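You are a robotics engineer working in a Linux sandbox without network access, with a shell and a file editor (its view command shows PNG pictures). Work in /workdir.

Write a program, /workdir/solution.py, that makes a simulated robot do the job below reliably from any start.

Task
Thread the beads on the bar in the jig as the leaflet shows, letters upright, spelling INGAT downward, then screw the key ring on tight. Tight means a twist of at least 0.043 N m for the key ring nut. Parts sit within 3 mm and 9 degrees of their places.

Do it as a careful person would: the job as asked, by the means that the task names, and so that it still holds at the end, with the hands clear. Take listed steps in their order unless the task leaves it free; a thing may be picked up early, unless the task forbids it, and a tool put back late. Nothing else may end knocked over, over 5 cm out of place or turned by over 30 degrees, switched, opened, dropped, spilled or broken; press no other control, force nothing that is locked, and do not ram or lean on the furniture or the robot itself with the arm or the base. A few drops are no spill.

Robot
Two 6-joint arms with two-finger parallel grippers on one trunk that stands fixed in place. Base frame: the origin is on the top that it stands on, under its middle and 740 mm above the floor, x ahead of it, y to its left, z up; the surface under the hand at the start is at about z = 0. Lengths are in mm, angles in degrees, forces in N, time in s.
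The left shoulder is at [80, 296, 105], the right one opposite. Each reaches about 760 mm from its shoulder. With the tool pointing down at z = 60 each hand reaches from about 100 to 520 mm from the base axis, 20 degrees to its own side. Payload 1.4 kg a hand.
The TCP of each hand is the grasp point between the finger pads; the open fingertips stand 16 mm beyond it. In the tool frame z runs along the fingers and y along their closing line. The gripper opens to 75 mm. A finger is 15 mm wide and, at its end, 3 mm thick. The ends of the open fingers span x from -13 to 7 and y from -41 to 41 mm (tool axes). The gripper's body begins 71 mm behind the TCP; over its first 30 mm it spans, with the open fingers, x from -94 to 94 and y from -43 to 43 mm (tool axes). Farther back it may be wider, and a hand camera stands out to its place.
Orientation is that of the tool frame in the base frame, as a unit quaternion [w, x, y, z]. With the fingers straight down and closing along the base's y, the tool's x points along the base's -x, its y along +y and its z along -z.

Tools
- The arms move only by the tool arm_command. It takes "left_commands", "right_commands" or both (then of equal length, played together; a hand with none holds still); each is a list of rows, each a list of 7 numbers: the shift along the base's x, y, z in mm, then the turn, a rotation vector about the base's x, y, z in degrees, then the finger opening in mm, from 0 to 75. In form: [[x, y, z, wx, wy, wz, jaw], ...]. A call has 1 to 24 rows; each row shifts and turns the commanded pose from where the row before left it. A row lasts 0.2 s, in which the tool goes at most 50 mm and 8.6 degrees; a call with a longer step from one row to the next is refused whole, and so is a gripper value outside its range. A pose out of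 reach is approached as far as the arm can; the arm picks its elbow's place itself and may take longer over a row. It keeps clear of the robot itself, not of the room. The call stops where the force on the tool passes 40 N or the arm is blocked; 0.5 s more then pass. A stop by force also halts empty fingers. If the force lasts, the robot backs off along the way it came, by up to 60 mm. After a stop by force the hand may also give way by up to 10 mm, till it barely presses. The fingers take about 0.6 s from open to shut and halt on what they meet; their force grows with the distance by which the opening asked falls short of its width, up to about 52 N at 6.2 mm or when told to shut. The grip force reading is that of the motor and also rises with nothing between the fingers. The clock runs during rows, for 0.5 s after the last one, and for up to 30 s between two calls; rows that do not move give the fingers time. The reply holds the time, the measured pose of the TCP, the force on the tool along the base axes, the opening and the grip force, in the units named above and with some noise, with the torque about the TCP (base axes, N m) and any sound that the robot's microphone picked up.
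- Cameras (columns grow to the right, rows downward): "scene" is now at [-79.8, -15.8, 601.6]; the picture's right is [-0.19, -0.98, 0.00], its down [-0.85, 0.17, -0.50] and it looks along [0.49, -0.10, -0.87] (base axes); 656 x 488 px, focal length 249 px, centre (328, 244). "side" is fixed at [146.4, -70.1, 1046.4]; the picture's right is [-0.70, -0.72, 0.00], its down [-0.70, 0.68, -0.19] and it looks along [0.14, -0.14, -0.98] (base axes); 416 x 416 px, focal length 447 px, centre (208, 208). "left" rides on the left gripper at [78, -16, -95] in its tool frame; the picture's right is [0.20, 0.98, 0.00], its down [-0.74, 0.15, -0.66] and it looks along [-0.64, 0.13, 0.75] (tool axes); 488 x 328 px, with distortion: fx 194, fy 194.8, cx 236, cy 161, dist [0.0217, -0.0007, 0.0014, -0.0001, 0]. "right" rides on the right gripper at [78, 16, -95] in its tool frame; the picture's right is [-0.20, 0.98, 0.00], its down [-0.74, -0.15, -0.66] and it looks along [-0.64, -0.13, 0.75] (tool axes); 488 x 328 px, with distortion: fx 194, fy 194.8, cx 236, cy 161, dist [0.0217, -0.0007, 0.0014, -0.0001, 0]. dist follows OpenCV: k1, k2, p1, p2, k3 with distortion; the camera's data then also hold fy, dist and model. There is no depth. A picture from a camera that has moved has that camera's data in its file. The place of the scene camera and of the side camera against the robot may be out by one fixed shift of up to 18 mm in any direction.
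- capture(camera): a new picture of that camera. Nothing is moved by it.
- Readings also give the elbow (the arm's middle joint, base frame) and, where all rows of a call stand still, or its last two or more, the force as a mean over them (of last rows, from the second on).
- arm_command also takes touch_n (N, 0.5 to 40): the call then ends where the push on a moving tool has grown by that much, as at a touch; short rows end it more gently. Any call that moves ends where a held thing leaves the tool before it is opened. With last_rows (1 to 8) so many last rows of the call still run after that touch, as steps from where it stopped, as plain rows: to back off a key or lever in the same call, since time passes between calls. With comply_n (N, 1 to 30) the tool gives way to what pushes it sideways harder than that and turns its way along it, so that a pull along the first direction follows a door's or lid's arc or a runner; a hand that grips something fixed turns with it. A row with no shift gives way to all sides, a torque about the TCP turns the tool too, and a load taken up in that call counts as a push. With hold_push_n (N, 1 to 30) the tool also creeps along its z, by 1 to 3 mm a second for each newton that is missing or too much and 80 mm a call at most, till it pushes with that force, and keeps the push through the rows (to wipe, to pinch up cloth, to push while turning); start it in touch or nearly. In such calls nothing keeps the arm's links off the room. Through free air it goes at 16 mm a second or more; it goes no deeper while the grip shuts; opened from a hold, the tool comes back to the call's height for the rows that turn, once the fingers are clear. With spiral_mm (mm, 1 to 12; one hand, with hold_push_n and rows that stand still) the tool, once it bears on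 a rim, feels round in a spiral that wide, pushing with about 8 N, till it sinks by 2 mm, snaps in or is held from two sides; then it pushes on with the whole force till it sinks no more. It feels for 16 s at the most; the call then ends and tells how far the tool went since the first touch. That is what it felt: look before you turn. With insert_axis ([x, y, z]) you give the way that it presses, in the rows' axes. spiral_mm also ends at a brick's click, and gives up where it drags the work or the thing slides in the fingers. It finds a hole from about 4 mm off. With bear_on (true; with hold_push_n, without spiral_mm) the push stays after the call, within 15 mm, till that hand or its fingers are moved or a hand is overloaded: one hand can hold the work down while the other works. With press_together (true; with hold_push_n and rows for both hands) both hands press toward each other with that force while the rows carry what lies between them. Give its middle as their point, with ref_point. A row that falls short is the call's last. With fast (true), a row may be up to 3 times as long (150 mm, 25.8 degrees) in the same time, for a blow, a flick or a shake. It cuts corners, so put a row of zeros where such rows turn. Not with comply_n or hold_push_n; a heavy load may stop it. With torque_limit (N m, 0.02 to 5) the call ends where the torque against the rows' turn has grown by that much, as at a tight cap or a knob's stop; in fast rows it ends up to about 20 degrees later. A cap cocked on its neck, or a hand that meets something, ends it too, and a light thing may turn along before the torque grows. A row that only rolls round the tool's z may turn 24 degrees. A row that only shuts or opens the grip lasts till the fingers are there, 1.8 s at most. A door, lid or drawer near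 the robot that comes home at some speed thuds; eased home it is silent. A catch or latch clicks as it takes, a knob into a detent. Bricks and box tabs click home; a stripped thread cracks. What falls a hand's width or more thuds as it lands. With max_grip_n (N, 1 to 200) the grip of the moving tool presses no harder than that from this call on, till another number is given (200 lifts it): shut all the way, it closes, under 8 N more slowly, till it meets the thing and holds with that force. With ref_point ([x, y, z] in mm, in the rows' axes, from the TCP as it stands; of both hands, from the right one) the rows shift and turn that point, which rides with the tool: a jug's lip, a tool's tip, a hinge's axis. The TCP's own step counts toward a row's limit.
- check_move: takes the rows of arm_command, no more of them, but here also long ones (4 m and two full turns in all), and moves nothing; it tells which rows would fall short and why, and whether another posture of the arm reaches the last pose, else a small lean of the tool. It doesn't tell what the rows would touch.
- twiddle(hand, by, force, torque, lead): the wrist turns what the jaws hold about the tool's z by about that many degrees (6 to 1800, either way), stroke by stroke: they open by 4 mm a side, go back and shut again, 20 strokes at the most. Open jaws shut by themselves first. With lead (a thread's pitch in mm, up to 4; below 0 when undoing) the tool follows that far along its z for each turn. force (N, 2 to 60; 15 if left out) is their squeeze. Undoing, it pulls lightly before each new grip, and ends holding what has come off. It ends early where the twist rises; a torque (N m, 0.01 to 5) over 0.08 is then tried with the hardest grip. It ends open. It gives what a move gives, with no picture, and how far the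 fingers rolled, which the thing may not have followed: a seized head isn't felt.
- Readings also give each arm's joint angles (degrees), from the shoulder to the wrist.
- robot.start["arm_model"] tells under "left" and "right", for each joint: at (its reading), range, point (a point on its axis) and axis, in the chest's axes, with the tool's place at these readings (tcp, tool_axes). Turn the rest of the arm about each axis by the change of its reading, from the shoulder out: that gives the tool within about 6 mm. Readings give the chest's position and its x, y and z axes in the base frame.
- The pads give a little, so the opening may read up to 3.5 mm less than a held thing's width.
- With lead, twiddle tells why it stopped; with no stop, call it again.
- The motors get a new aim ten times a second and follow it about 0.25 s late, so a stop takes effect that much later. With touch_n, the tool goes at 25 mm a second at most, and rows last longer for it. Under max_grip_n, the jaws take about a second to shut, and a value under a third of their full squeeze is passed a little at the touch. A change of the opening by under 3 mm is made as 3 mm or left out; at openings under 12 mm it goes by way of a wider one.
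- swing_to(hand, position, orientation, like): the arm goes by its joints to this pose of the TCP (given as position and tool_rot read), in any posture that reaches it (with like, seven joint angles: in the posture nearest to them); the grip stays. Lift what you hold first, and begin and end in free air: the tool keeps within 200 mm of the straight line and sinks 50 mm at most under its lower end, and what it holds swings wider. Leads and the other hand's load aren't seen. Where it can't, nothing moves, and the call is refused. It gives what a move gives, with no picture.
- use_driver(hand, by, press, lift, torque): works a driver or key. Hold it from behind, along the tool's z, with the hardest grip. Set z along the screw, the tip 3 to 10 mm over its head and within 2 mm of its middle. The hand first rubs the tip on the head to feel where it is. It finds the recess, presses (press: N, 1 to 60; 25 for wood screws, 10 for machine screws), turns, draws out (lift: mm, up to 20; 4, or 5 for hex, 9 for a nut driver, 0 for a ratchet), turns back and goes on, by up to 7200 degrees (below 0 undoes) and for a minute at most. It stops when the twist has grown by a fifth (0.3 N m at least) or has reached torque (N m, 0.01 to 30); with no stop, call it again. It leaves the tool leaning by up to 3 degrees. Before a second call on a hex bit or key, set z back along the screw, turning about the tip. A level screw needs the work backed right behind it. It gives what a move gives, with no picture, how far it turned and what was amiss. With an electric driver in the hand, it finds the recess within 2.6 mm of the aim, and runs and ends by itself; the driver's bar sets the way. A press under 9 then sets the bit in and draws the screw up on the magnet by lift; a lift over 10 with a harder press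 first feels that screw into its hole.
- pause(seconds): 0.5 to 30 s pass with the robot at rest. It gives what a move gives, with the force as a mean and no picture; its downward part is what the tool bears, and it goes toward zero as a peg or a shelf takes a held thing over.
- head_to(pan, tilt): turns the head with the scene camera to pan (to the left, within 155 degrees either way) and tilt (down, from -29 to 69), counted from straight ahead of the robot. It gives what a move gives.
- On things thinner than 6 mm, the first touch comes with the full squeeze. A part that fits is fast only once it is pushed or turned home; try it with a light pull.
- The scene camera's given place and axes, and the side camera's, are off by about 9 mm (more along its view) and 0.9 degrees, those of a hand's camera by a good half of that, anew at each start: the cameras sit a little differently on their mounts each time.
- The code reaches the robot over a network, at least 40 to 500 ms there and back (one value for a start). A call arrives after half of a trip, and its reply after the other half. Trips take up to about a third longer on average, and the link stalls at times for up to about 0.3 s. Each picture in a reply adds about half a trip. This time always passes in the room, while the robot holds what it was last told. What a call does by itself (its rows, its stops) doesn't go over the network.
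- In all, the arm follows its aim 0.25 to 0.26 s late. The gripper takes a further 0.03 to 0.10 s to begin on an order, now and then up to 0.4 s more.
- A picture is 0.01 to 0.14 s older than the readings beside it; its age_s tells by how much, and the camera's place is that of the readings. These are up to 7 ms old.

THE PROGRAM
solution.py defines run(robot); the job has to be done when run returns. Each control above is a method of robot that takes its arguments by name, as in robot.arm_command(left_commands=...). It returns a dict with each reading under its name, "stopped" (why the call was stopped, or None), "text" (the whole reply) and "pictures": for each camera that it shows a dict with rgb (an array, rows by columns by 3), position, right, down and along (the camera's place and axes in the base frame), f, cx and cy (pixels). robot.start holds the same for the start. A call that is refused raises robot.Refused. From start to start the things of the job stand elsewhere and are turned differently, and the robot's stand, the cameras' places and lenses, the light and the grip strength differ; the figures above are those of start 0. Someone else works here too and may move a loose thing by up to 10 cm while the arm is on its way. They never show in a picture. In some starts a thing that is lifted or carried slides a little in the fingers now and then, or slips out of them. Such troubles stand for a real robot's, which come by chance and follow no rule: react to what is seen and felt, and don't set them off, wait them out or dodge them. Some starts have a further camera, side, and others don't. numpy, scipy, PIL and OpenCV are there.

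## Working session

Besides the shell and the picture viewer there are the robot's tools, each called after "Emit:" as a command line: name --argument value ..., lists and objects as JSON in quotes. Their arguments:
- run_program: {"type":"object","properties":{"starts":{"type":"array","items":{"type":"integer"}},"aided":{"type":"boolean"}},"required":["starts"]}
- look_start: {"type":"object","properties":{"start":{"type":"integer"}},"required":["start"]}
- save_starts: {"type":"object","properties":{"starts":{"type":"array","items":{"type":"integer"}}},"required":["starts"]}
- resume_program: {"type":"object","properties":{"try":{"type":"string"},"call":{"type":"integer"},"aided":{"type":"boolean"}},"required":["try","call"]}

Start 0 reads:
clock: 0.0
left_position: [299.4, 241.2, 132.2]
left_tool_rot: [-0.004, 0.006, 1.0, -0.005]
left_ft_force: [-0.3, 0.4, -0.1]
left_torque: [0.02, -0.02, 0.02]
left_opening: 75.1
left_gripper_force: 0.1
left_joint angles: [11.4, 4.1, 0.0, 98.9, 77.4, 89.3, 10.7]
left_elbow: [98.0, 291.8, 368.2]
right_position: [398.0, -294.1, 119.2]
right_tool_rot: [-0.014, 0.001, 1.0, 0.006]
right_ft_force: [-0.4, -0.2, -0.6]
right_torque: [-0.01, 0.0, 0.04]
right_opening: 75.1
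right_gripper_force: 0.1
right_joint angles: [0.5, 26.3, 0.0, 73.7, 81.6, 89.3, 0.7]
right_elbow: [196.8, -299.1, 342.1]
chest position: [0.1, -0.0, 105.0]
chest axes: [[1.0, 0.0, 0.0], [0.0, 1.0, 0.0], [0.0, 0.0, 1.0]]
head pan, tilt: [-11.2, 60.2]
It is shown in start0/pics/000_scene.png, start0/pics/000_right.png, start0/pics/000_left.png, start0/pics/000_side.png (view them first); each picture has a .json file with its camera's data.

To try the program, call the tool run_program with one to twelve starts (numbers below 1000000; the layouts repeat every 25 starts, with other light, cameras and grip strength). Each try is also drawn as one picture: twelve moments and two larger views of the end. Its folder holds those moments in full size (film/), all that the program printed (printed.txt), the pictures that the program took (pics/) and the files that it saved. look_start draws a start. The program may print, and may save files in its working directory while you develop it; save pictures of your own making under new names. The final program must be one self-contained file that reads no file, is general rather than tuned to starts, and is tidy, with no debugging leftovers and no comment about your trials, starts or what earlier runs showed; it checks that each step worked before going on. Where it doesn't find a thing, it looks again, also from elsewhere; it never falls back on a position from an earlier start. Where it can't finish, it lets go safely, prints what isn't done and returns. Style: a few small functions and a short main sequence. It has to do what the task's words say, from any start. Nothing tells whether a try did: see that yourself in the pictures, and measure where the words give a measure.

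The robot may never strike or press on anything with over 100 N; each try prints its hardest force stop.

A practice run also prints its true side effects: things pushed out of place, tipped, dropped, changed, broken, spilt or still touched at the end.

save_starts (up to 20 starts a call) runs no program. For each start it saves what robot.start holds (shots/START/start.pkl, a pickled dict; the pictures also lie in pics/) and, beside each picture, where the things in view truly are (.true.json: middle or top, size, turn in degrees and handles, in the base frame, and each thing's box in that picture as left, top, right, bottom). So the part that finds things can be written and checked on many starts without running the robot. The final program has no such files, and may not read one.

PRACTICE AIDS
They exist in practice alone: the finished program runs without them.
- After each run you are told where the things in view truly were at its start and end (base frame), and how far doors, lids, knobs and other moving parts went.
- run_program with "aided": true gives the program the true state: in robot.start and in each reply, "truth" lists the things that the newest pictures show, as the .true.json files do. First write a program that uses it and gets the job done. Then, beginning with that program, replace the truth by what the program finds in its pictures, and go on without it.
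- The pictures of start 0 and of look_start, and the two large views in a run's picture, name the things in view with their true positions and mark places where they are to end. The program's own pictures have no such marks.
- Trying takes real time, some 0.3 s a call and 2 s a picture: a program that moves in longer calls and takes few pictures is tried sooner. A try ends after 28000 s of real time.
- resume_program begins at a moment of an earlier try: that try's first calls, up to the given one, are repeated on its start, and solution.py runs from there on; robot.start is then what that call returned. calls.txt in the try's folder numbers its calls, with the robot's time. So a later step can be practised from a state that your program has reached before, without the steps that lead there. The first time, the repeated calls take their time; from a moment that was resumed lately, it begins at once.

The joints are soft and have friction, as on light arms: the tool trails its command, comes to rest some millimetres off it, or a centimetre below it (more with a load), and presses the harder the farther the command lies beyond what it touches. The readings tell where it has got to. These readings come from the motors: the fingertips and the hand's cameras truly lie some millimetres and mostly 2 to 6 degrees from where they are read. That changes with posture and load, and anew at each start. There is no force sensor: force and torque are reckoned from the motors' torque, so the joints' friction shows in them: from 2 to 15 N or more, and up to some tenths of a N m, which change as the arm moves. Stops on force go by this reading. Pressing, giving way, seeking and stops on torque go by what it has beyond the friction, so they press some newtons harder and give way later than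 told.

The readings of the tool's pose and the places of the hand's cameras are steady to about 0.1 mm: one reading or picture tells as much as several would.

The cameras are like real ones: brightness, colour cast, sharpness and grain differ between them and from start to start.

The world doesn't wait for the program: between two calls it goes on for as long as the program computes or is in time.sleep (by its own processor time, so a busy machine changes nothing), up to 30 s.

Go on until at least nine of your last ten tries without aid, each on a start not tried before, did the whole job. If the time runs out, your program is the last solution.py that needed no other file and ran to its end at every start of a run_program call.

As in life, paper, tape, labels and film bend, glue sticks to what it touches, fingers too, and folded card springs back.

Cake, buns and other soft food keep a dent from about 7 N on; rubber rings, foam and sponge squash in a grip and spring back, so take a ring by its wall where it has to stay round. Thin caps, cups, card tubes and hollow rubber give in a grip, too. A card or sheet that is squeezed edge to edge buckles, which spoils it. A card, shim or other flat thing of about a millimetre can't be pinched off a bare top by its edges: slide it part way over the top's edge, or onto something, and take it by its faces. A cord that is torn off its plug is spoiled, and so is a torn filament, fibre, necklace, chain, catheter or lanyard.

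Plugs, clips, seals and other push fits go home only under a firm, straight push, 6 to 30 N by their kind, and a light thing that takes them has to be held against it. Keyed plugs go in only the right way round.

```bash
cd /workdir; ls -laR . | head -50; cat start0/pics/*.json; nproc; free -g; python3 -c "import cv2, scipy, numpy; print(cv2.__version__, scipy.__version__, numpy.__version__)"
```

```text
.:
total 16
drwxr-xr-x  4 agent agent 4096 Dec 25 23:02 .
drwxr-xr-x 22 root  root  4096 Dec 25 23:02 ..
drwxr-xr-x  2 agent agent 4096 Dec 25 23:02 pics
drwxr-xr-x  3 agent agent 4096 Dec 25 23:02 start0

./pics:
total 8
drwxr-xr-x 2 agent agent 4096 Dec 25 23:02 .
drwxr-xr-x 4 agent agent 4096 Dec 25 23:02 ..

./start0:
total 12
drwxr-xr-x 3 agent agent 4096 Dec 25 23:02 .
drwxr-xr-x 4 agent agent 4096 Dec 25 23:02 ..
drwxr-xr-x 2 agent agent 4096 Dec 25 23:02 pics

./start0/pics:
total 1188
drwxr-xr-x 2 agent agent   4096 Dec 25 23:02 .
drwxr-xr-x 3 agent agent   4096 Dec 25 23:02 ..
-rw-r--r-- 1 agent agent    272 Jan  1  1970 000_left.json
-rw-r--r-- 1 agent agent 224164 Jan  1  1970 000_left.png
-rw-r--r-- 1 agent agent    275 Jan  1  1970 000_right.json
-rw-r--r-- 1 agent agent 229276 Jan  1  1970 000_right.png
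-rw-r--r-- 1 agent agent    196 Jan  1  1970 000_scene.json
-rw-r--r-- 1 agent agent 440585 Jan  1  1970 000_scene.png
-rw-r--r-- 1 agent agent    195 Jan  1  1970 000_side.json
-rw-r--r-- 1 agent agent 291273 Jan  1  1970 000_side.png
{"position": [221.9, 227.3, 228.6], "right": [-0.192, 0.9814, -0.01], "down": [0.7453, 0.1525, 0.6491], "along": [0.6385, 0.1171, -0.7607], "f": 194.0, "cx": 236.0, "cy": 161.0, "fy": 194.8, "dist": [0.0217, -0.0007, 0.0014, -0.0001, 0], "model": "radial", "age_s": 0.091}{"position": [323.7, -279.4, 215.4], "right": [0.2046, 0.9788, 0.0054], "down": [0.7554, -0.1614, 0.635], "along": [0.6224, -0.1259, -0.7725], "f": 194.0, "cx": 236.0, "cy": 161.0, "fy": 194.8, "dist": [0.0217, -0.0007, 0.0014, -0.0001, 0], "model": "radial", "age_s": 0.094}{"position": [-79.8, -15.8, 601.6], "right": [-0.1934, -0.9811, 0.0], "down": [-0.8512, 0.1678, -0.4973], "along": [0.4879, -0.0962, -0.8676], "f": 248.8, "cx": 328.0, "cy": 244.0, "age_s": 0.081}{"position": [146.4, -70.1, 1046.4], "right": [-0.6979, -0.7162, 0.0], "down": [-0.7026, 0.6847, -0.1937], "along": [0.1387, -0.1352, -0.9811], "f": 447.0, "cx": 208.0, "cy": 208.0, "age_s": 0.1}2
               total        used        free      shared  buff/cache   available
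Mem:               3           0           3           0           0           3
Swap:              0           0           0
4.12.0 1.16.1 2.3.5
```

View /workdir/start0/pics/000_scene.png

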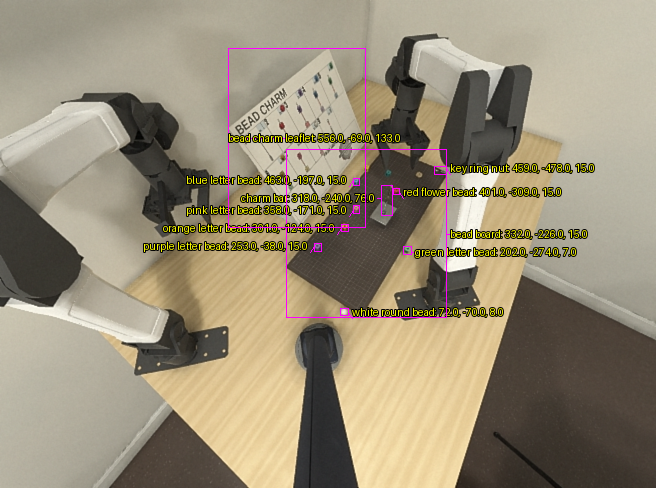

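View /workdir/start0/pics/000_right.png

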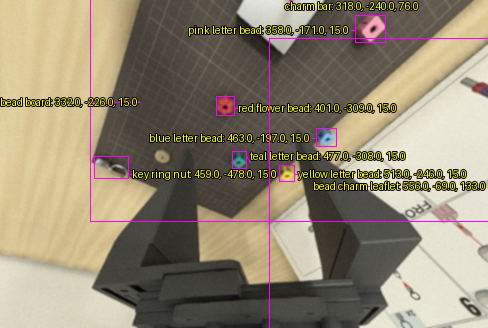

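View /workdir/start0/pics/000_left.png

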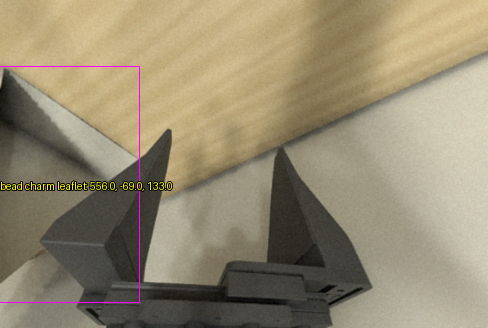

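View /workdir/start0/pics/000_side.png

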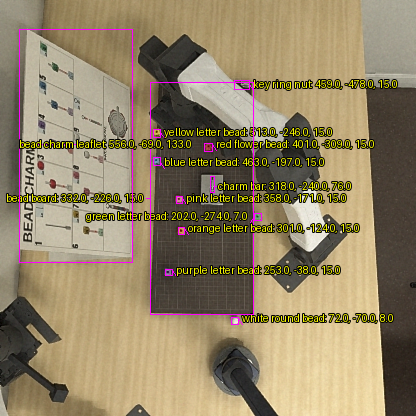

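Emit:
save_starts --starts '[0,1,2,3,4,5,6,7,8,9,10,11]'

```text
shots/0: start.pkl, pics/000_scene.true.json, pics/000_right.true.json, pics/000_left.true.json, pics/000_side.true.json
shots/1: start.pkl, pics/000_scene.true.json, pics/000_right.true.json, pics/000_left.true.json, pics/000_side.true.json
shots/2: start.pkl, pics/000_scene.true.json, pics/000_right.true.json, pics/000_left.true.json, pics/000_side.true.json
shots/3: start.pkl, pics/000_scene.true.json, pics/000_right.true.json, pics/000_left.true.json, pics/000_side.true.json
shots/4: start.pkl, pics/000_scene.true.json, pics/000_right.true.json, pics/000_left.true.json, pics/000_side.true.json
shots/5: start.pkl, pics/000_scene.true.json, pics/000_right.true.json, pics/000_left.true.json, pics/000_side.true.json
shots/6: start.pkl, pics/000_scene.true.json, pics/000_right.true.json, pics/000_left.true.json, pics/000_side.true.json
shots/7: start.pkl, pics/000_scene.true.json, pics/000_right.true.json, pics/000_left.true.json, pics/000_side.true.json
shots/8: start.pkl, pics/000_scene.true.json, pics/000_right.true.json, pics/000_left.true.json, pics/000_side.true.json
shots/9: start.pkl, pics/000_scene.true.json, pics/000_right.true.json, pics/000_left.true.json, pics/000_side.true.json
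shots/10: start.pkl, pics/000_scene.true.json, pics/000_right.true.json, pics/000_left.true.json, pics/000_side.true.json
start 11: the simulator could not run this start; take another
```

Emit:
look_start --start 1

```text
clock: 0.0
left_position: [397.5, 293.2, 118.8]
left_tool_rot: [-0.004, -0.003, 1.0, -0.007]
left_ft_force: [0.0, 0.8, 0.3]
left_torque: [0.02, 0.01, -0.01]
left_opening: 74.9
left_gripper_force: 0.1
left_joint angles: [0.6, 25.1, 0.0, 75.3, 80.1, 89.2, 0.9]
left_elbow: [192.0, 299.0, 344.1]
right_position: [306.1, -293.8, 126.0]
right_tool_rot: [-0.003, 0.003, 1.0, 0.006]
right_ft_force: [-0.3, -0.5, -0.2]
right_torque: [-0.01, -0.01, 0.04]
right_opening: 74.9
right_gripper_force: 0.1
right_joint angles: [0.7, 4.2, 0.0, 100.0, 76.1, 89.3, 1.1]
right_elbow: [100.2, -299.0, 368.1]
chest position: [-0.0, 0.0, 105.0]
chest axes: [[1.0, 0.0, 0.0], [0.0, 1.0, 0.0], [0.0, 0.0, 1.0]]
head pan, tilt: [-0.3, 56.5]
pictures: runs/002_start1/pics/000_scene.png, runs/002_start1/pics/000_right.png, runs/002_start1/pics/000_left.png, runs/002_start1/pics/000_side.png
```

```bash
cd /workdir; ls shots/0 shots/0/pics; cat shots/0/pics/000_scene.true.json; echo; cat shots/0/pics/000_right.true.json; python3 -c "
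import pickle
s=pickle.load(open('shots/0/start.pkl','rb'))
for k,v in s.items():
    if k!='pictures': print(k,repr(v))
for k,v in s['pictures'].items(): print(k,{a:(b if a!='rgb' else b.shape) for a,b in v.items()})
"
```

```text
shots/0:
pics
start.pkl

shots/0/pics:
000_left.json
000_left.png
000_left.true.json
000_right.json
000_right.png
000_right.true.json
000_scene.json
000_scene.png
000_scene.true.json
000_side.json
000_side.png
000_side.true.json
{"time_s": 0.0, "things": [{"name": "red flower bead", "centre": [401.0, -309.0, 15.0], "size": [17.0, 17.0, 14.0], "yaw": -172.0, "tilt": 0, "foot_top_z": [8.0, 22.0], "box": [393, 188, 399, 194]}, {"name": "purple letter bead", "centre": [253.0, -38.0, 15.0], "size": [14.0, 14.0, 14.0], "yaw": 131.0, "tilt": 0, "foot_top_z": [8.0, 22.0], "box": [314, 243, 321, 251]}, {"name": "blue letter bead", "centre": [463.0, -197.0, 15.0], "size": [14.0, 14.0, 14.0], "yaw": 58.0, "tilt": 0, "foot_top_z": [8.0, 22.0], "box": [353, 178, 359, 185]}, {"name": "green letter bead", "centre": [202.0, -274.0, 7.0], "size": [14.0, 14.0, 14.0], "yaw": 47.0, "tilt": 0, "foot_top_z": [0.0, 14.0], "box": [403, 246, 411, 254]}, {"name": "yellow letter bead", "centre": [513.0, -246.0, 15.0], "size": [14.0, 14.0, 14.0], "yaw": 58.0, "tilt": 0, "foot_top_z": [8.0, 22.0]}, {"name": "pink letter bead", "centre": [358.0, -171.0, 15.0], "size": [14.0, 14.0, 14.0], "yaw": 133.0, "tilt": 0, "foot_top_z": [8.0, 22.0], "box": [353, 205, 359, 213]}, {"name": "white round bead", "centre": [72.0, -70.0, 8.0], "size": [17.0, 17.0, 14.0], "yaw": -133.0, "tilt": 100, "foot_top_z": [-4.0, 20.0], "box": [340, 308, 348, 315]}, {"name": "key ring nut", "centre": [459.0, -478.0, 15.0], "size": [24.0, 14.0, 38.0], "yaw": 126.0, "tilt": 90, "foot_top_z": [8.0, 22.0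], "box": [434, 166, 446, 174]}, {"name": "charm bar", "centre": [318.0, -240.0, 76.0], "size": [10.0, 10.0, 130.0], "yaw": -45.0, "tilt": 0, "foot_top_z": [11.0, 142.0], "box": [381, 185, 392, 215]}, {"name": "teal letter bead", "centre": [477.0, -308.0, 15.0], "size": [14.0, 14.0, 14.0], "yaw": -55.0, "tilt": 0, "foot_top_z": [8.0, 22.0]}, {"name": "bead board", "centre": [332.0, -226.0, 15.0], "size": [560.0, 230.0, 30.0], "yaw": -45.0, "tilt": 0, "foot_top_z": [0.0, 30.0], "box": [286, 149, 446, 317]}, {"name": "orange letter bead", "centre": [301.0, -124.0, 15.0], "size": [14.0, 14.0, 14.0], "yaw": -48.0, "tilt": 0, "foot_top_z": [8.0, 22.0], "box": [341, 224, 348, 231]}, {"name": "bead charm leaflet", "centre": [556.0, -69.0, 133.0], "size": [420.0, 193.0, 265.0], "yaw": -42.0, "tilt": 0, "foot_top_z": [0.0, 265.0], "box": [228, 48, 365, 227]}]}
{"time_s": 0.0, "things": [{"name": "red flower bead", "centre": [401.0, -309.0, 15.0], "size": [17.0, 17.0, 14.0], "yaw": -172.0, "tilt": 0, "foot_top_z": [8.0, 22.0], "box": [216, 96, 234, 115]}, {"name": "purple letter bead", "centre": [253.0, -38.0, 15.0], "size": [14.0, 14.0, 14.0], "yaw": 131.0, "tilt": 0, "foot_top_z": [8.0, 22.0]}, {"name": "blue letter bead", "centre": [463.0, -197.0, 15.0], "size": [14.0, 14.0, 14.0], "yaw": 58.0, "tilt": 0, "foot_top_z": [8.0, 22.0], "box": [316, 128, 336, 146]}, {"name": "green letter bead", "centre": [202.0, -274.0, 7.0], "size": [14.0, 14.0, 14.0], "yaw": 47.0, "tilt": 0, "foot_top_z": [0.0, 14.0]}, {"name": "yellow letter bead", "centre": [513.0, -246.0, 15.0], "size": [14.0, 14.0, 14.0], "yaw": 58.0, "tilt": 0, "foot_top_z": [8.0, 22.0], "box": [279, 165, 294, 181]}, {"name": "pink letter bead", "centre": [358.0, -171.0, 15.0], "size": [14.0, 14.0, 14.0], "yaw": 133.0, "tilt":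 0, "foot_top_z": [8.0, 22.0], "box": [355, 15, 385, 42]}, {"name": "white round bead", "centre": [72.0, -70.0, 8.0], "size": [17.0, 17.0, 14.0], "yaw": -133.0, "tilt": 100, "foot_top_z": [-4.0, 20.0]}, {"name": "key ring nut", "centre": [459.0, -478.0, 15.0], "size": [24.0, 14.0, 38.0], "yaw": 126.0, "tilt": 90, "foot_top_z": [8.0, 22.0], "box": [94, 156, 128, 178]}, {"name": "charm bar", "centre": [318.0, -240.0, 76.0], "size": [10.0, 10.0, 130.0], "yaw": -45.0, "tilt": 0, "foot_top_z": [11.0, 142.0], "box": [285, -8, 298, -1]}, {"name": "teal letter bead", "centre": [477.0, -308.0, 15.0], "size": [14.0, 14.0, 14.0], "yaw": -55.0, "tilt": 0, "foot_top_z": [8.0, 22.0], "box": [232, 151, 246, 168]}, {"name": "bead board", "centre": [332.0, -226.0, 15.0], "size": [560.0, 230.0, 30.0], "yaw": -45.0, "tilt": 0, "foot_top_z": [0.0, 30.0], "box": [90, -12, 488, 221]}, {"name": "orange letter bead", "centre": [301.0, -124.0, 15.0], "size": [14.0, 14.0, 14.0], "yaw": -48.0, "tilt": 0, "foot_top_z": [8.0, 22.0]}, {"name": "bead charm leaflet", "centre": [556.0, -69.0, 133.0], "size": [420.0, 193.0, 265.0], "yaw": -42.0, "tilt": 0, "foot_top_z": [0.0, 265.0], "box": [269, 38, 495, 336]}]}stopped None
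text 'clock: 0.0\nleft_position: [299.4, 241.2, 132.2]\nleft_tool_rot: [-0.004, 0.006, 1.0, -0.005]\nleft_ft_force: [-0.3, 0.4, -0.1]\nleft_torque: [0.02, -0.02, 0.02]\nleft_opening: 75.1\nleft_gripper_force: 0.1\nleft_joint angles: [11.4, 4.1, 0.0, 98.9, 77.4, 89.3, 10.7]\nleft_elbow: [98.0, 291.8, 368.2]\nright_position: [398.0, -294.1, 119.2]\nright_tool_rot: [-0.014, 0.001, 1.0, 0.006]\nright_ft_force: [-0.4, -0.2, -0.6]\nright_torque: [-0.01, 0.0, 0.04]\nright_opening: 75.1\nright_gripper_force: 0.1\nright_joint angles: [0.5, 26.3, 0.0, 73.7, 81.6, 89.3, 0.7]\nright_elbow: [196.8, -299.1, 342.1]\nchest position: [0.1, -0.0, 105.0]\nchest axes: [[1.0, 0.0, 0.0], [0.0, 1.0, 0.0], [0.0, 0.0, 1.0]]\nhead pan, tilt: [-11.2, 60.2]'
clock 0.0
left_position [299.4, 241.2, 132.2]
left_tool_rot [-0.004, 0.006, 1.0, -0.005]
left_ft_force [-0.3, 0.4, -0.1]
left_torque [0.02, -0.02, 0.02]
left_opening 75.1
left_gripper_force 0.1
left_joint angles [11.4, 4.1, 0.0, 98.9, 77.4, 89.3, 10.7]
left_elbow [98.0, 291.8, 368.2]
right_position [398.0, -294.1, 119.2]
right_tool_rot [-0.014, 0.001, 1.0, 0.006]
right_ft_force [-0.4, -0.2, -0.6]
right_torque [-0.01, 0.0, 0.04]
right_opening 75.1
right_gripper_force 0.1
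right_joint angles [0.5, 26.3, 0.0, 73.7, 81.6, 89.3, 0.7]
right_elbow [196.8, -299.1, 342.1]
chest position [0.1, -0.0, 105.0]
chest axes [[1.0, 0.0, 0.0], [0.0, 1.0, 0.0], [0.0, 0.0, 1.0]]
head pan, tilt [-11.2, 60.2]
arm_model {'left': {'at': [11.44, 4.08, 0.0, 98.85, 77.41, 89.3, 10.74], 'range': [[-148.0, 173.0], [-88.0, 118.0], [0.0, 0.0], [2.0, 175.0], [-88.0, 88.0], [2.0, 178.0], [-118.0, 118.0]], 'point': [[60.0, 300.0, -40.9], [79.6, 296.0, 0.0], [79.6, 296.0, 0.0], [98.0, 292.3, 263.4], [345.2, 242.2, 267.0], [383.5, 234.5, 192.8], [344.5, 242.0, 157.7]], 'axis': [[0.0, 0.0, -1.0], [0.1984, 0.9801, 0.0], [0.0, 0.0, 0.0], [0.1984, 0.9801, 0.0], [0.1984, 0.9801, 0.0], [0.9801, -0.1984, -0.0059], [0.0083, 0.0108, 0.9999]], 'slides': [False, False, False, False, False, False, False], 'tcp': [299.4, 241.1, 27.1], 'tool_axes': [[-0.9999, 0.0122, 0.0081], [0.0121, 0.9999, -0.0109], [-0.0083, -0.0108, -0.9999]]}, 'right': {'at': [0.54, 26.3, 0.0, 73.69, 81.56, 89.28, 0.67], 'range': [[-148.0, 173.0], [-88.0, 118.0], [0.0, 0.0], [2.0, 175.0], [-88.0, 88.0], [2.0, 178.0], [-118.0, 118.0]], 'point': [[60.0, -300.0, -40.9], [80.0, -299.8, 0.0], [80.0, -299.8, 0.0], [197.0, -298.7, 236.7], [448.7, -296.3, 253.3], [486.1, -296.0, 178.2], [445.7, -295.9, 144.0]], 'axis': [[0.0, 0.0, 1.0], [-0.0094, 1.0, 0.0], [0.0, 0.0, 0.0], [-0.0094, 1.0, 0.0], [-0.0094, 1.0, 0.0], [-0.9996, -0.0094, 0.0271], [-0.0273, 0.0122, -0.9996]], 'slides': [False, False, False, False, False, False, False], 'tcp': [398.1, -294.2, 14.3], 'tool_axes': [[-0.9996, 0.0024, 0.0273], [0.0027, 0.9999, 0.0122], [-0.0273, 0.0122, -0.9996]]}}
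scene {'position': array([-79.8, -15.8, 601.6]), 'right': array([-0.1934, -0.9811,  0.    ]), 'down': array([-0.8512,  0.1678, -0.4973]), 'along': array([ 0.4879, -0.0962, -0.8676]), 'f': 248.8, 'cx': 328.0, 'cy': 244.0, 'age_s': 0.081, 'rgb': (488, 656, 3)}
right {'position': array([ 323.7, -279.4,  215.4]), 'right': array([0.2046, 0.9788, 0.0054]), 'down': array([ 0.7554, -0.1614,  0.635 ]), 'along': array([ 0.6224, -0.1259, -0.7725]), 'f': 194.0, 'cx': 236.0, 'cy': 161.0, 'fy': 194.8, 'dist': array([ 0.0217, -0.0007,  0.0014, -0.0001,  0.    ]), 'model': 'radial', 'age_s': 0.094, 'rgb': (328, 488, 3)}
left {'position': array([221.9, 227.3, 228.6]), 'right': array([-0.192 ,  0.9814, -0.01  ]), 'down': array([0.7453, 0.1525, 0.6491]), 'along': array([ 0.6385,  0.1171, -0.7607]), 'f': 194.0, 'cx': 236.0, 'cy': 161.0, 'fy': 194.8, 'dist': array([ 0.0217, -0.0007,  0.0014, -0.0001,  0.    ]), 'model': 'radial', 'age_s': 0.091, 'rgb': (328, 488, 3)}
side {'position': array([ 146.4,  -70.1, 1046.4]), 'right': array([-0.6979, -0.7162,  0.    ]), 'down': array([-0.7026,  0.6847, -0.1937]), 'along': array([ 0.1387, -0.1352, -0.9811]), 'f': 447.0, 'cx': 208.0, 'cy': 208.0, 'age_s': 0.1, 'rgb': (416, 416, 3)}
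```

View /workdir/runs/002_start1/pics/000_scene.png

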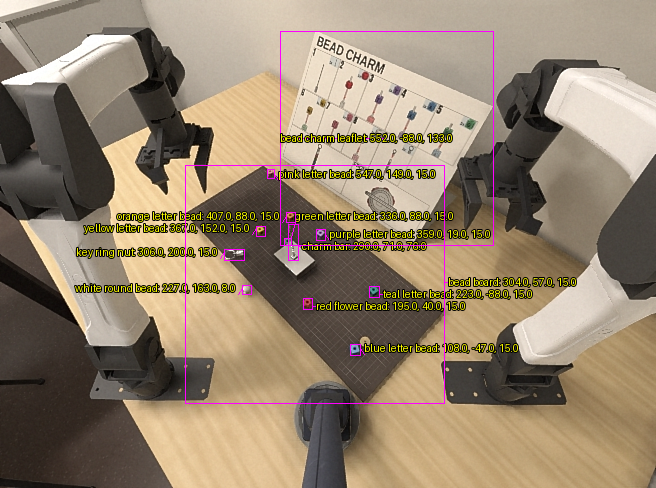

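```bash
cd /workdir; mkdir -p tmp; cat > tools.py <<'E'
import pickle, json, numpy as np, cv2, glob
def load(i): return pickle.load(open(f'/workdir/shots/{i}/start.pkl','rb'))
def truth(i):
    d={}
    for f in glob.glob(f'/workdir/shots/{i}/pics/*.true.json'):
        for t in json.load(open(f))['things']: d[t['name']]=t
    return d
def save(name,rgb): cv2.imwrite(f'/workdir/tmp/{name}.png',np.ascontiguousarray(rgb[...,::-1]))
def up(im,k): return cv2.resize(im,None,fx=k,fy=k,interpolation=cv2.INTER_CUBIC)
E
python3 -c "
from tools import *
s=load(1)
save('a',up(s['pictures']['scene']['rgb'][20:260,270:510],5))
for i in range(11):
    print(i,list(load(i)['pictures']))
    for n,t in sorted(truth(i).items()): print('   ',n,t['centre'],t['size'],t['yaw'],t['tilt'])
"
```

```text
0 ['scene', 'right', 'left', 'side']
    bead board [332.0, -226.0, 15.0] [560.0, 230.0, 30.0] -45.0 0
    bead charm leaflet [556.0, -69.0, 133.0] [420.0, 193.0, 265.0] -42.0 0
    blue letter bead [463.0, -197.0, 15.0] [14.0, 14.0, 14.0] 58.0 0
    charm bar [318.0, -240.0, 76.0] [10.0, 10.0, 130.0] -45.0 0
    green letter bead [202.0, -274.0, 7.0] [14.0, 14.0, 14.0] 47.0 0
    key ring nut [459.0, -478.0, 15.0] [24.0, 14.0, 38.0] 126.0 90
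    orange letter bead [301.0, -124.0, 15.0] [14.0, 14.0, 14.0] -48.0 0
    pink letter bead [358.0, -171.0, 15.0] [14.0, 14.0, 14.0] 133.0 0
    purple letter bead [253.0, -38.0, 15.0] [14.0, 14.0, 14.0] 131.0 0
    red flower bead [401.0, -309.0, 15.0] [17.0, 17.0, 14.0] -172.0 0
    teal letter bead [477.0, -308.0, 15.0] [14.0, 14.0, 14.0] -55.0 0
    white round bead [72.0, -70.0, 8.0] [17.0, 17.0, 14.0] -133.0 100
    yellow letter bead [513.0, -246.0, 15.0] [14.0, 14.0, 14.0] 58.0 0
1 ['scene', 'right', 'left', 'side']
    bead board [304.0, 57.0, 15.0] [560.0, 230.0, 30.0] -135.0 0
    bead charm leaflet [552.0, -88.0, 133.0] [420.0, 193.0, 265.0] -131.0 0
    blue letter bead [108.0, -47.0, 15.0] [14.0, 14.0, 14.0] 106.0 0
    charm bar [290.0, 71.0, 76.0] [10.0, 10.0, 130.0] -135.0 0
    green letter bead [336.0, 88.0, 15.0] [14.0, 14.0, 14.0] 99.0 0
    key ring nut [306.0, 200.0, 15.0] [24.0, 14.0, 38.0] -169.0 90
    orange letter bead [407.0, 88.0, 15.0] [14.0, 14.0, 14.0] -138.0 0
    pink letter bead [547.0, 149.0, 15.0] [14.0, 14.0, 14.0] -63.0 0
    purple letter bead [359.0, 19.0, 15.0] [14.0, 14.0, 14.0] 51.0 0
    red flower bead [195.0, 40.0, 15.0] [17.0, 17.0, 14.0] 168.0 0
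    teal letter bead [223.0, -88.0, 15.0] [14.0, 14.0, 14.0] -145.0 0
    white round bead [227.0, 163.0, 8.0] [17.0, 17.0, 14.0] 75.0 80
    yellow letter bead [367.0, 152.0, 15.0] [14.0, 14.0, 14.0] -144.0 0
2 ['scene', 'right', 'left', 'side']
    bead board [368.0, -191.0, 15.0] [560.0, 230.0, 30.0] -45.0 0
    bead charm leaflet [565.0, -32.0, 133.0] [420.0, 193.0, 265.0] -45.0 0
    blue letter bead [507.0, -466.0, 7.0] [14.0, 14.0, 14.0] -138.0 0
    charm bar [354.0, -205.0, 76.0] [10.0, 10.0, 130.0] -45.0 0
    green letter bead [420.0, -161.0, 15.0] [14.0, 14.0, 14.0] 30.0 0
    key ring nut [392.0, -292.0, 15.0] [24.0, 14.0, 38.0] 166.0 90
    orange letter bead [336.0, -88.0, 15.0] [14.0, 14.0, 14.0] -48.0 0
    pink letter bead [256.0, -181.0, 15.0] [14.0, 14.0, 14.0] 137.0 0
    purple letter bead [147.0, 10.0, 7.0] [14.0, 14.0, 14.0] 127.0 90
    red flower bead [518.0, -192.0, 15.0] [17.0, 17.0, 14.0] 28.0 0
    teal letter bead [513.0, -272.0, 15.0] [14.0, 14.0, 14.0] -55.0 0
    white round bead [427.0, -385.0, 15.0] [17.0, 17.0, 14.0] 114.0 0
    yellow letter bead [182.0, -49.0, 15.0] [14.0, 14.0, 14.0] -58.0 0
3 ['scene', 'right', 'left', 'side']
    bead board [304.0, 57.0, 15.0] [560.0, 230.0, 30.0] -135.0 0
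    bead charm leaflet [516.0, -124.0, 133.0] [420.0, 193.0, 265.0] -131.0 0
    blue letter bead [375.0, 43.0, 15.0] [14.0, 14.0, 14.0] -55.0 0
    charm bar [290.0, 71.0, 76.0] [10.0, 10.0, 130.0] -135.0 0
    green letter bead [353.0, 227.0, 15.0] [14.0, 14.0, 14.0] -124.0 0
    key ring nut [68.0, -73.0, 15.0] [24.0, 14.0, 38.0] -148.0 90
    orange letter bead [407.0, 88.0, 15.0] [14.0, 14.0, 14.0] -138.0 0
    pink letter bead [491.0, 196.0, 15.0] [14.0, 14.0, 14.0] -150.0 0
    purple letter bead [209.0, 90.0, 15.0] [14.0, 14.0, 14.0] -29.0 0
    red flower bead [331.0, -55.0, 15.0] [17.0, 17.0, 14.0] 2.0 0
    teal letter bead [223.0, -88.0, 15.0] [14.0, 14.0, 14.0] -145.0 0
    white round bead [409.0, 312.0, 15.0] [17.0, 17.0, 14.0] 97.0 0
    yellow letter bead [182.0, -181.0, 15.0] [14.0, 14.0, 14.0] 32.0 0
4 ['scene', 'right', 'left', 'side']
    bead board [304.0, 57.0, 15.0] [560.0, 230.0, 30.0] -135.0 0
    bead charm leaflet [538.0, -94.0, 133.0] [420.0, 193.0, 265.0] -140.0 0
    blue letter bead [100.0, 34.0, 7.0] [14.0, 14.0, 14.0] 178.0 0
    charm bar [290.0, 71.0, 76.0] [10.0, 10.0, 130.0] -135.0 0
    green letter bead [274.0, 188.0, 15.0] [14.0, 14.0, 14.0] -100.0 0
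    key ring nut [215.0, 125.0, 15.0] [24.0, 14.0, 38.0] 164.0 90
    orange letter bead [407.0, 88.0, 15.0] [14.0, 14.0, 14.0] -138.0 0
    pink letter bead [491.0, 161.0, 15.0] [14.0, 14.0, 14.0] -3.0 0
    purple letter bead [430.0, 30.0, 15.0] [14.0, 14.0, 14.0] 105.0 0
    red flower bead [267.0, 20.0, 15.0] [17.0, 17.0, 14.0] 36.0 0
    teal letter bead [223.0, -88.0, 15.0] [14.0, 14.0, 14.0] -145.0 0
    white round bead [307.0, -10.0, 15.0] [17.0, 17.0, 14.0] 114.0 0
    yellow letter bead [206.0, 30.0, 15.0] [14.0, 14.0, 14.0] 56.0 0
5 ['scene', 'right', 'left', 'side']
    bead board [403.0, -156.0, 15.0] [560.0, 230.0, 30.0] -45.0 0
    bead charm leaflet [605.0, 1.0, 133.0] [420.0, 193.0, 265.0] -51.0 0
    blue letter bead [690.0, -291.0, 9.0] [14.0, 14.0, 14.0] -135.0 90
    charm bar [389.0, -170.0, 76.0] [10.0, 10.0, 130.0] -45.0 0
    green letter bead [408.0, -101.0, 15.0] [14.0, 14.0, 14.0] 29.0 0
    key ring nut [397.0, -278.0, 15.0] [24.0, 14.0, 38.0] -170.0 90
    orange letter bead [371.0, -53.0, 15.0] [14.0, 14.0, 14.0] -48.0 0
    pink letter bead [194.0, -93.0, 15.0] [14.0, 14.0, 14.0] -166.0 0
    purple letter bead [474.0, -112.0, 15.0] [14.0, 14.0, 14.0] -35.0 0
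    red flower bead [491.0, -293.0, 15.0] [17.0, 17.0, 14.0] 129.0 0
    teal letter bead [548.0, -237.0, 15.0] [14.0, 14.0, 14.0] -55.0 0
    white round bead [220.0, -21.0, 15.0] [17.0, 17.0, 14.0] 141.0 0
    yellow letter bead [337.0, -10.0, 15.0] [14.0, 14.0, 14.0] 98.0 0
6 ['scene', 'right', 'left', 'side']
    bead board [332.0, -226.0, 15.0] [560.0, 230.0, 30.0] -45.0 0
    bead charm leaflet [480.0, 3.0, 133.0] [420.0, 193.0, 265.0] -46.0 0
    blue letter bead [536.0, -351.0, 15.0] [14.0, 14.0, 14.0] -101.0 0
    charm bar [318.0, -240.0, 76.0] [10.0, 10.0, 130.0] -45.0 0
    green letter bead [336.0, -56.0, 11.0] [14.0, 14.0, 14.0] -87.0 34
    key ring nut [222.0, -227.0, 15.0] [24.0, 14.0, 38.0] 1.0 90
    orange letter bead [301.0, -124.0, 15.0] [14.0, 14.0, 14.0] -48.0 0
    pink letter bead [177.0, -252.0, 7.0] [14.0, 14.0, 14.0] -118.0 0
    purple letter bead [182.0, 33.0, 7.0] [14.0, 14.0, 14.0] 173.0 0
    teal letter bead [477.0, -308.0, 15.0] [14.0, 14.0, 14.0] -55.0 0
    white round bead [349.0, -355.0, 15.0] [17.0, 17.0, 14.0] 132.0 0
    yellow letter bead [247.0, -20.0, 15.0] [14.0, 14.0, 14.0] 106.0 0
7 ['scene', 'right', 'left', 'side']
    bead board [368.0, -191.0, 15.0] [560.0, 230.0, 30.0] -45.0 0
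    bead charm leaflet [545.0, 19.0, 133.0] [420.0, 193.0, 265.0] -45.0 0
    blue letter bead [442.0, -421.0, 15.0] [14.0, 14.0, 14.0] 74.0 0
    charm bar [354.0, -205.0, 76.0] [10.0, 10.0, 130.0] -45.0 0
    green letter bead [215.0, 34.0, 15.0] [14.0, 14.0, 14.0] 130.0 0
    key ring nut [586.0, -347.0, 15.0] [24.0, 14.0, 38.0] -85.0 90
    orange letter bead [336.0, -88.0, 15.0] [14.0, 14.0, 14.0] -48.0 0
    pink letter bead [358.0, -117.0, 15.0] [14.0, 14.0, 14.0] 123.0 0
    purple letter bead [482.0, -233.0, 15.0] [14.0, 14.0, 14.0] -116.0 0
    red flower bead [582.0, -252.0, 15.0] [17.0, 17.0, 14.0] -18.0 0
    teal letter bead [513.0, -272.0, 15.0] [14.0, 14.0, 14.0] -55.0 0
    white round bead [297.0, -112.0, 15.0] [17.0, 17.0, 14.0] 173.0 0
    yellow letter bead [546.0, -226.0, 15.0] [14.0, 14.0, 14.0] 53.0 0
8 ['scene', 'right', 'left', 'side']
    bead board [368.0, -191.0, 15.0] [560.0, 230.0, 30.0] -45.0 0
    bead charm leaflet [523.0, 13.0, 133.0] [420.0, 193.0, 265.0] -41.0 0
    blue letter bead [459.0, -482.0, 7.0] [14.0, 14.0, 14.0] -149.0 90
    charm bar [354.0, -205.0, 76.0] [10.0, 10.0, 130.0] -45.0 0
    green letter bead [134.0, -36.0, 15.0] [14.0, 14.0, 14.0] -87.0 0
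    orange letter bead [336.0, -88.0, 15.0] [14.0, 14.0, 14.0] -48.0 0
    pink letter bead [229.0, -81.0, 15.0] [14.0, 14.0, 14.0] 174.0 0
    purple letter bead [397.0, -76.0, 15.0] [14.0, 14.0, 14.0] -136.0 0
    red flower bead [289.0, -175.0, 15.0] [17.0, 17.0, 14.0] 107.0 0
    teal letter bead [513.0, -272.0, 15.0] [14.0, 14.0, 14.0] -55.0 0
    white round bead [389.0, -13.0, 7.0] [17.0, 17.0, 14.0] 68.0 180
    yellow letter bead [255.0, -154.0, 15.0] [14.0, 14.0, 14.0] 28.0 0
9 ['scene', 'right', 'left', 'side']
    bead board [368.0, -191.0, 15.0] [560.0, 230.0, 30.0] -45.0 0
    bead charm leaflet [591.0, -29.0, 133.0] [420.0, 193.0, 265.0] -43.0 0
    blue letter bead [383.0, -397.0, 7.0] [14.0, 14.0, 14.0] -149.0 0
    charm bar [354.0, -205.0, 76.0] [10.0, 10.0, 130.0] -45.0 0
    green letter bead [447.0, -109.0, 15.0] [14.0, 14.0, 14.0] 63.0 0
    key ring nut [504.0, -457.0, 9.0] [24.0, 14.0, 38.0] -110.0 85
    orange letter bead [336.0, -88.0, 15.0] [14.0, 14.0, 14.0] -48.0 0
    pink letter bead [338.0, -153.0, 15.0] [14.0, 14.0, 14.0] 118.0 0
    purple letter bead [259.0, -88.0, 15.0] [14.0, 14.0, 14.0] -99.0 0
    red flower bead [418.0, -329.0, 15.0] [17.0, 17.0, 14.0] -136.0 0
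    teal letter bead [513.0, -272.0, 15.0] [14.0, 14.0, 14.0] -55.0 0
    white round bead [232.0, -191.0, 15.0] [17.0, 17.0, 14.0] -103.0 0
    yellow letter bead [215.0, -62.0, 15.0] [14.0, 14.0, 14.0] -151.0 0
10 ['scene', 'right', 'left', 'side']
    bead board [332.0, -156.0, 15.0] [560.0, 230.0, 30.0] -45.0 0
    bead charm leaflet [543.0, -21.0, 133.0] [420.0, 193.0, 265.0] -47.0 0
    blue letter bead [380.0, -320.0, 15.0] [14.0, 14.0, 14.0] 122.0 0
    charm bar [318.0, -170.0, 76.0] [10.0, 10.0, 130.0] -45.0 0
    green letter bead [341.0, -45.0, 15.0] [14.0, 14.0, 14.0] -169.0 0
    key ring nut [314.0, -264.0, 15.0] [24.0, 14.0, 38.0] -64.0 90
    orange letter bead [301.0, -53.0, 15.0] [14.0, 14.0, 14.0] -48.0 0
    pink letter bead [101.0, -12.0, 15.0] [14.0, 14.0, 14.0] -141.0 0
    purple letter bead [210.0, -18.0, 15.0] [14.0, 14.0, 14.0] 92.0 0
    red flower bead [378.0, -112.0, 15.0] [17.0, 17.0, 14.0] 99.0 0
    teal letter bead [477.0, -237.0, 15.0] [14.0, 14.0, 14.0] -55.0 0
    white round bead [206.0, -124.0, 15.0] [17.0, 17.0, 14.0] -169.0 0
    yellow letter bead [337.0, -103.0, 15.0] [14.0, 14.0, 14.0] -157.0 0
```

View /workdir/tmp/a.png

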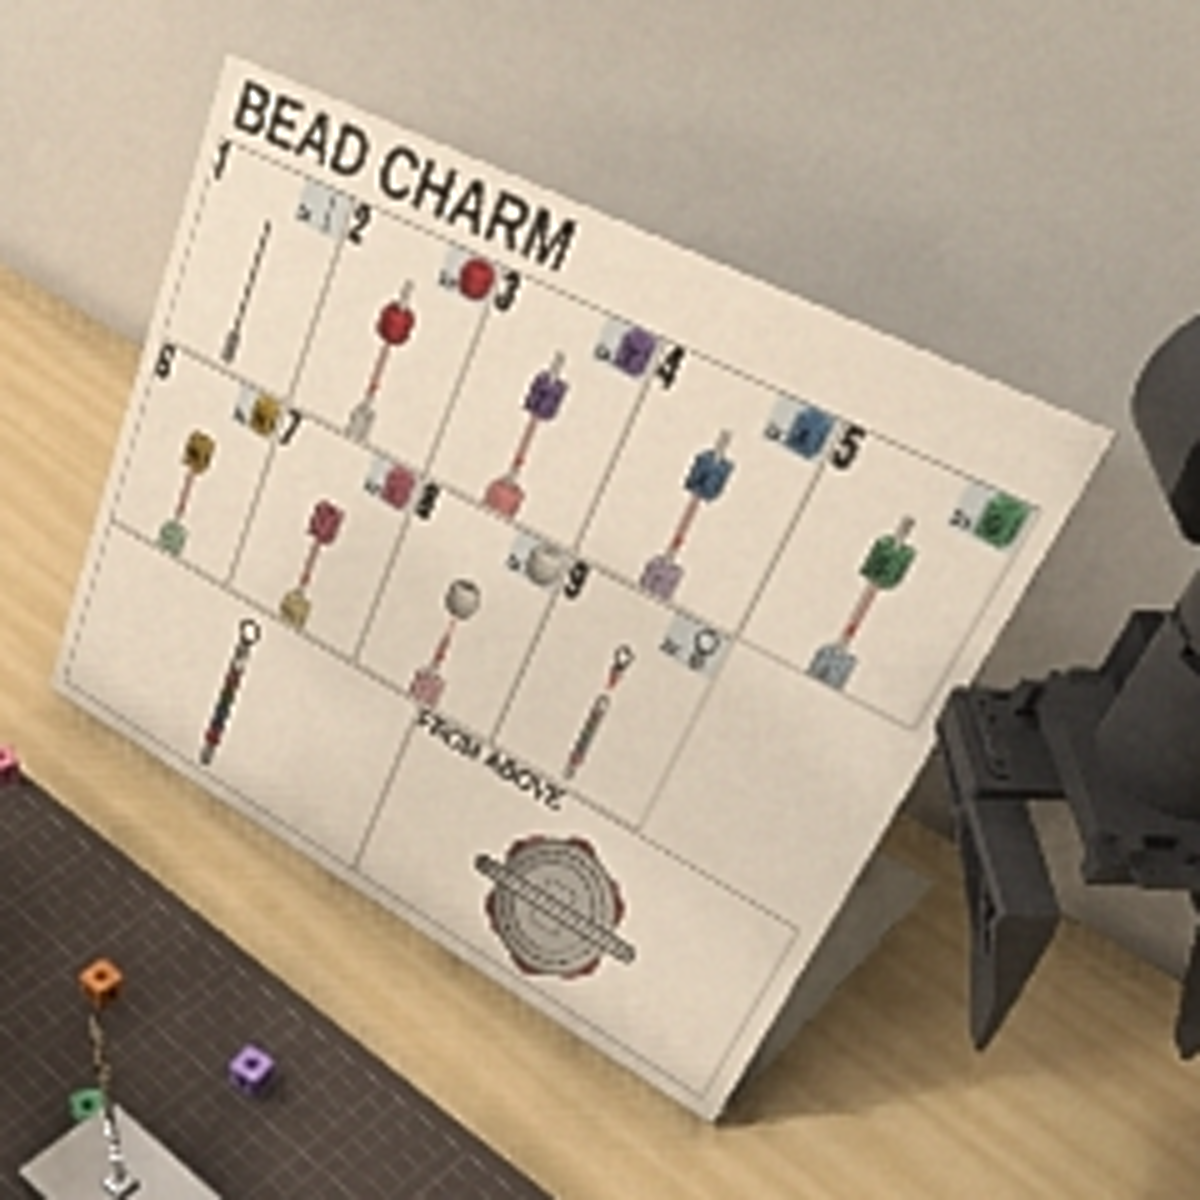

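Emit:
save_starts --starts '[12,13,14,15,16,17,18,19,20,21,22,23,24,36,25,26]'

```text
shots/12: start.pkl, pics/000_scene.true.json, pics/000_right.true.json, pics/000_left.true.json, pics/000_side.true.json
shots/13: start.pkl, pics/000_scene.true.json, pics/000_right.true.json, pics/000_left.true.json, pics/000_side.true.json
shots/14: start.pkl, pics/000_scene.true.json, pics/000_right.true.json, pics/000_left.true.json, pics/000_side.true.json
shots/15: start.pkl, pics/000_scene.true.json, pics/000_right.true.json, pics/000_left.true.json, pics/000_side.true.json
shots/16: start.pkl, pics/000_scene.true.json, pics/000_right.true.json, pics/000_left.true.json, pics/000_side.true.json
shots/17: start.pkl, pics/000_scene.true.json, pics/000_right.true.json, pics/000_left.true.json, pics/000_side.true.json
start 18: the simulator could not run this start; take another
shots/19: start.pkl, pics/000_scene.true.json, pics/000_right.true.json, pics/000_left.true.json, pics/000_side.true.json
shots/20: start.pkl, pics/000_scene.true.json, pics/000_right.true.json, pics/000_left.true.json, pics/000_side.true.json
shots/21: start.pkl, pics/000_scene.true.json, pics/000_right.true.json, pics/000_left.true.json, pics/000_side.true.json
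shots/22: start.pkl, pics/000_scene.true.json, pics/000_right.true.json, pics/000_left.true.json, pics/000_side.true.json
shots/23: start.pkl, pics/000_scene.true.json, pics/000_right.true.json, pics/000_left.true.json, pics/000_side.true.json
shots/24: start.pkl, pics/000_scene.true.json, pics/000_right.true.json, pics/000_left.true.json, pics/000_side.true.json
shots/36: start.pkl, pics/000_scene.true.json, pics/000_right.true.json, pics/000_left.true.json, pics/000_side.true.json
shots/25: start.pkl, pics/000_scene.true.json, pics/000_right.true.json, pics/000_left.true.json, pics/000_side.true.json
shots/26: start.pkl, pics/000_scene.true.json, pics/000_right.true.json, pics/000_left.true.json, pics/000_side.true.json
```

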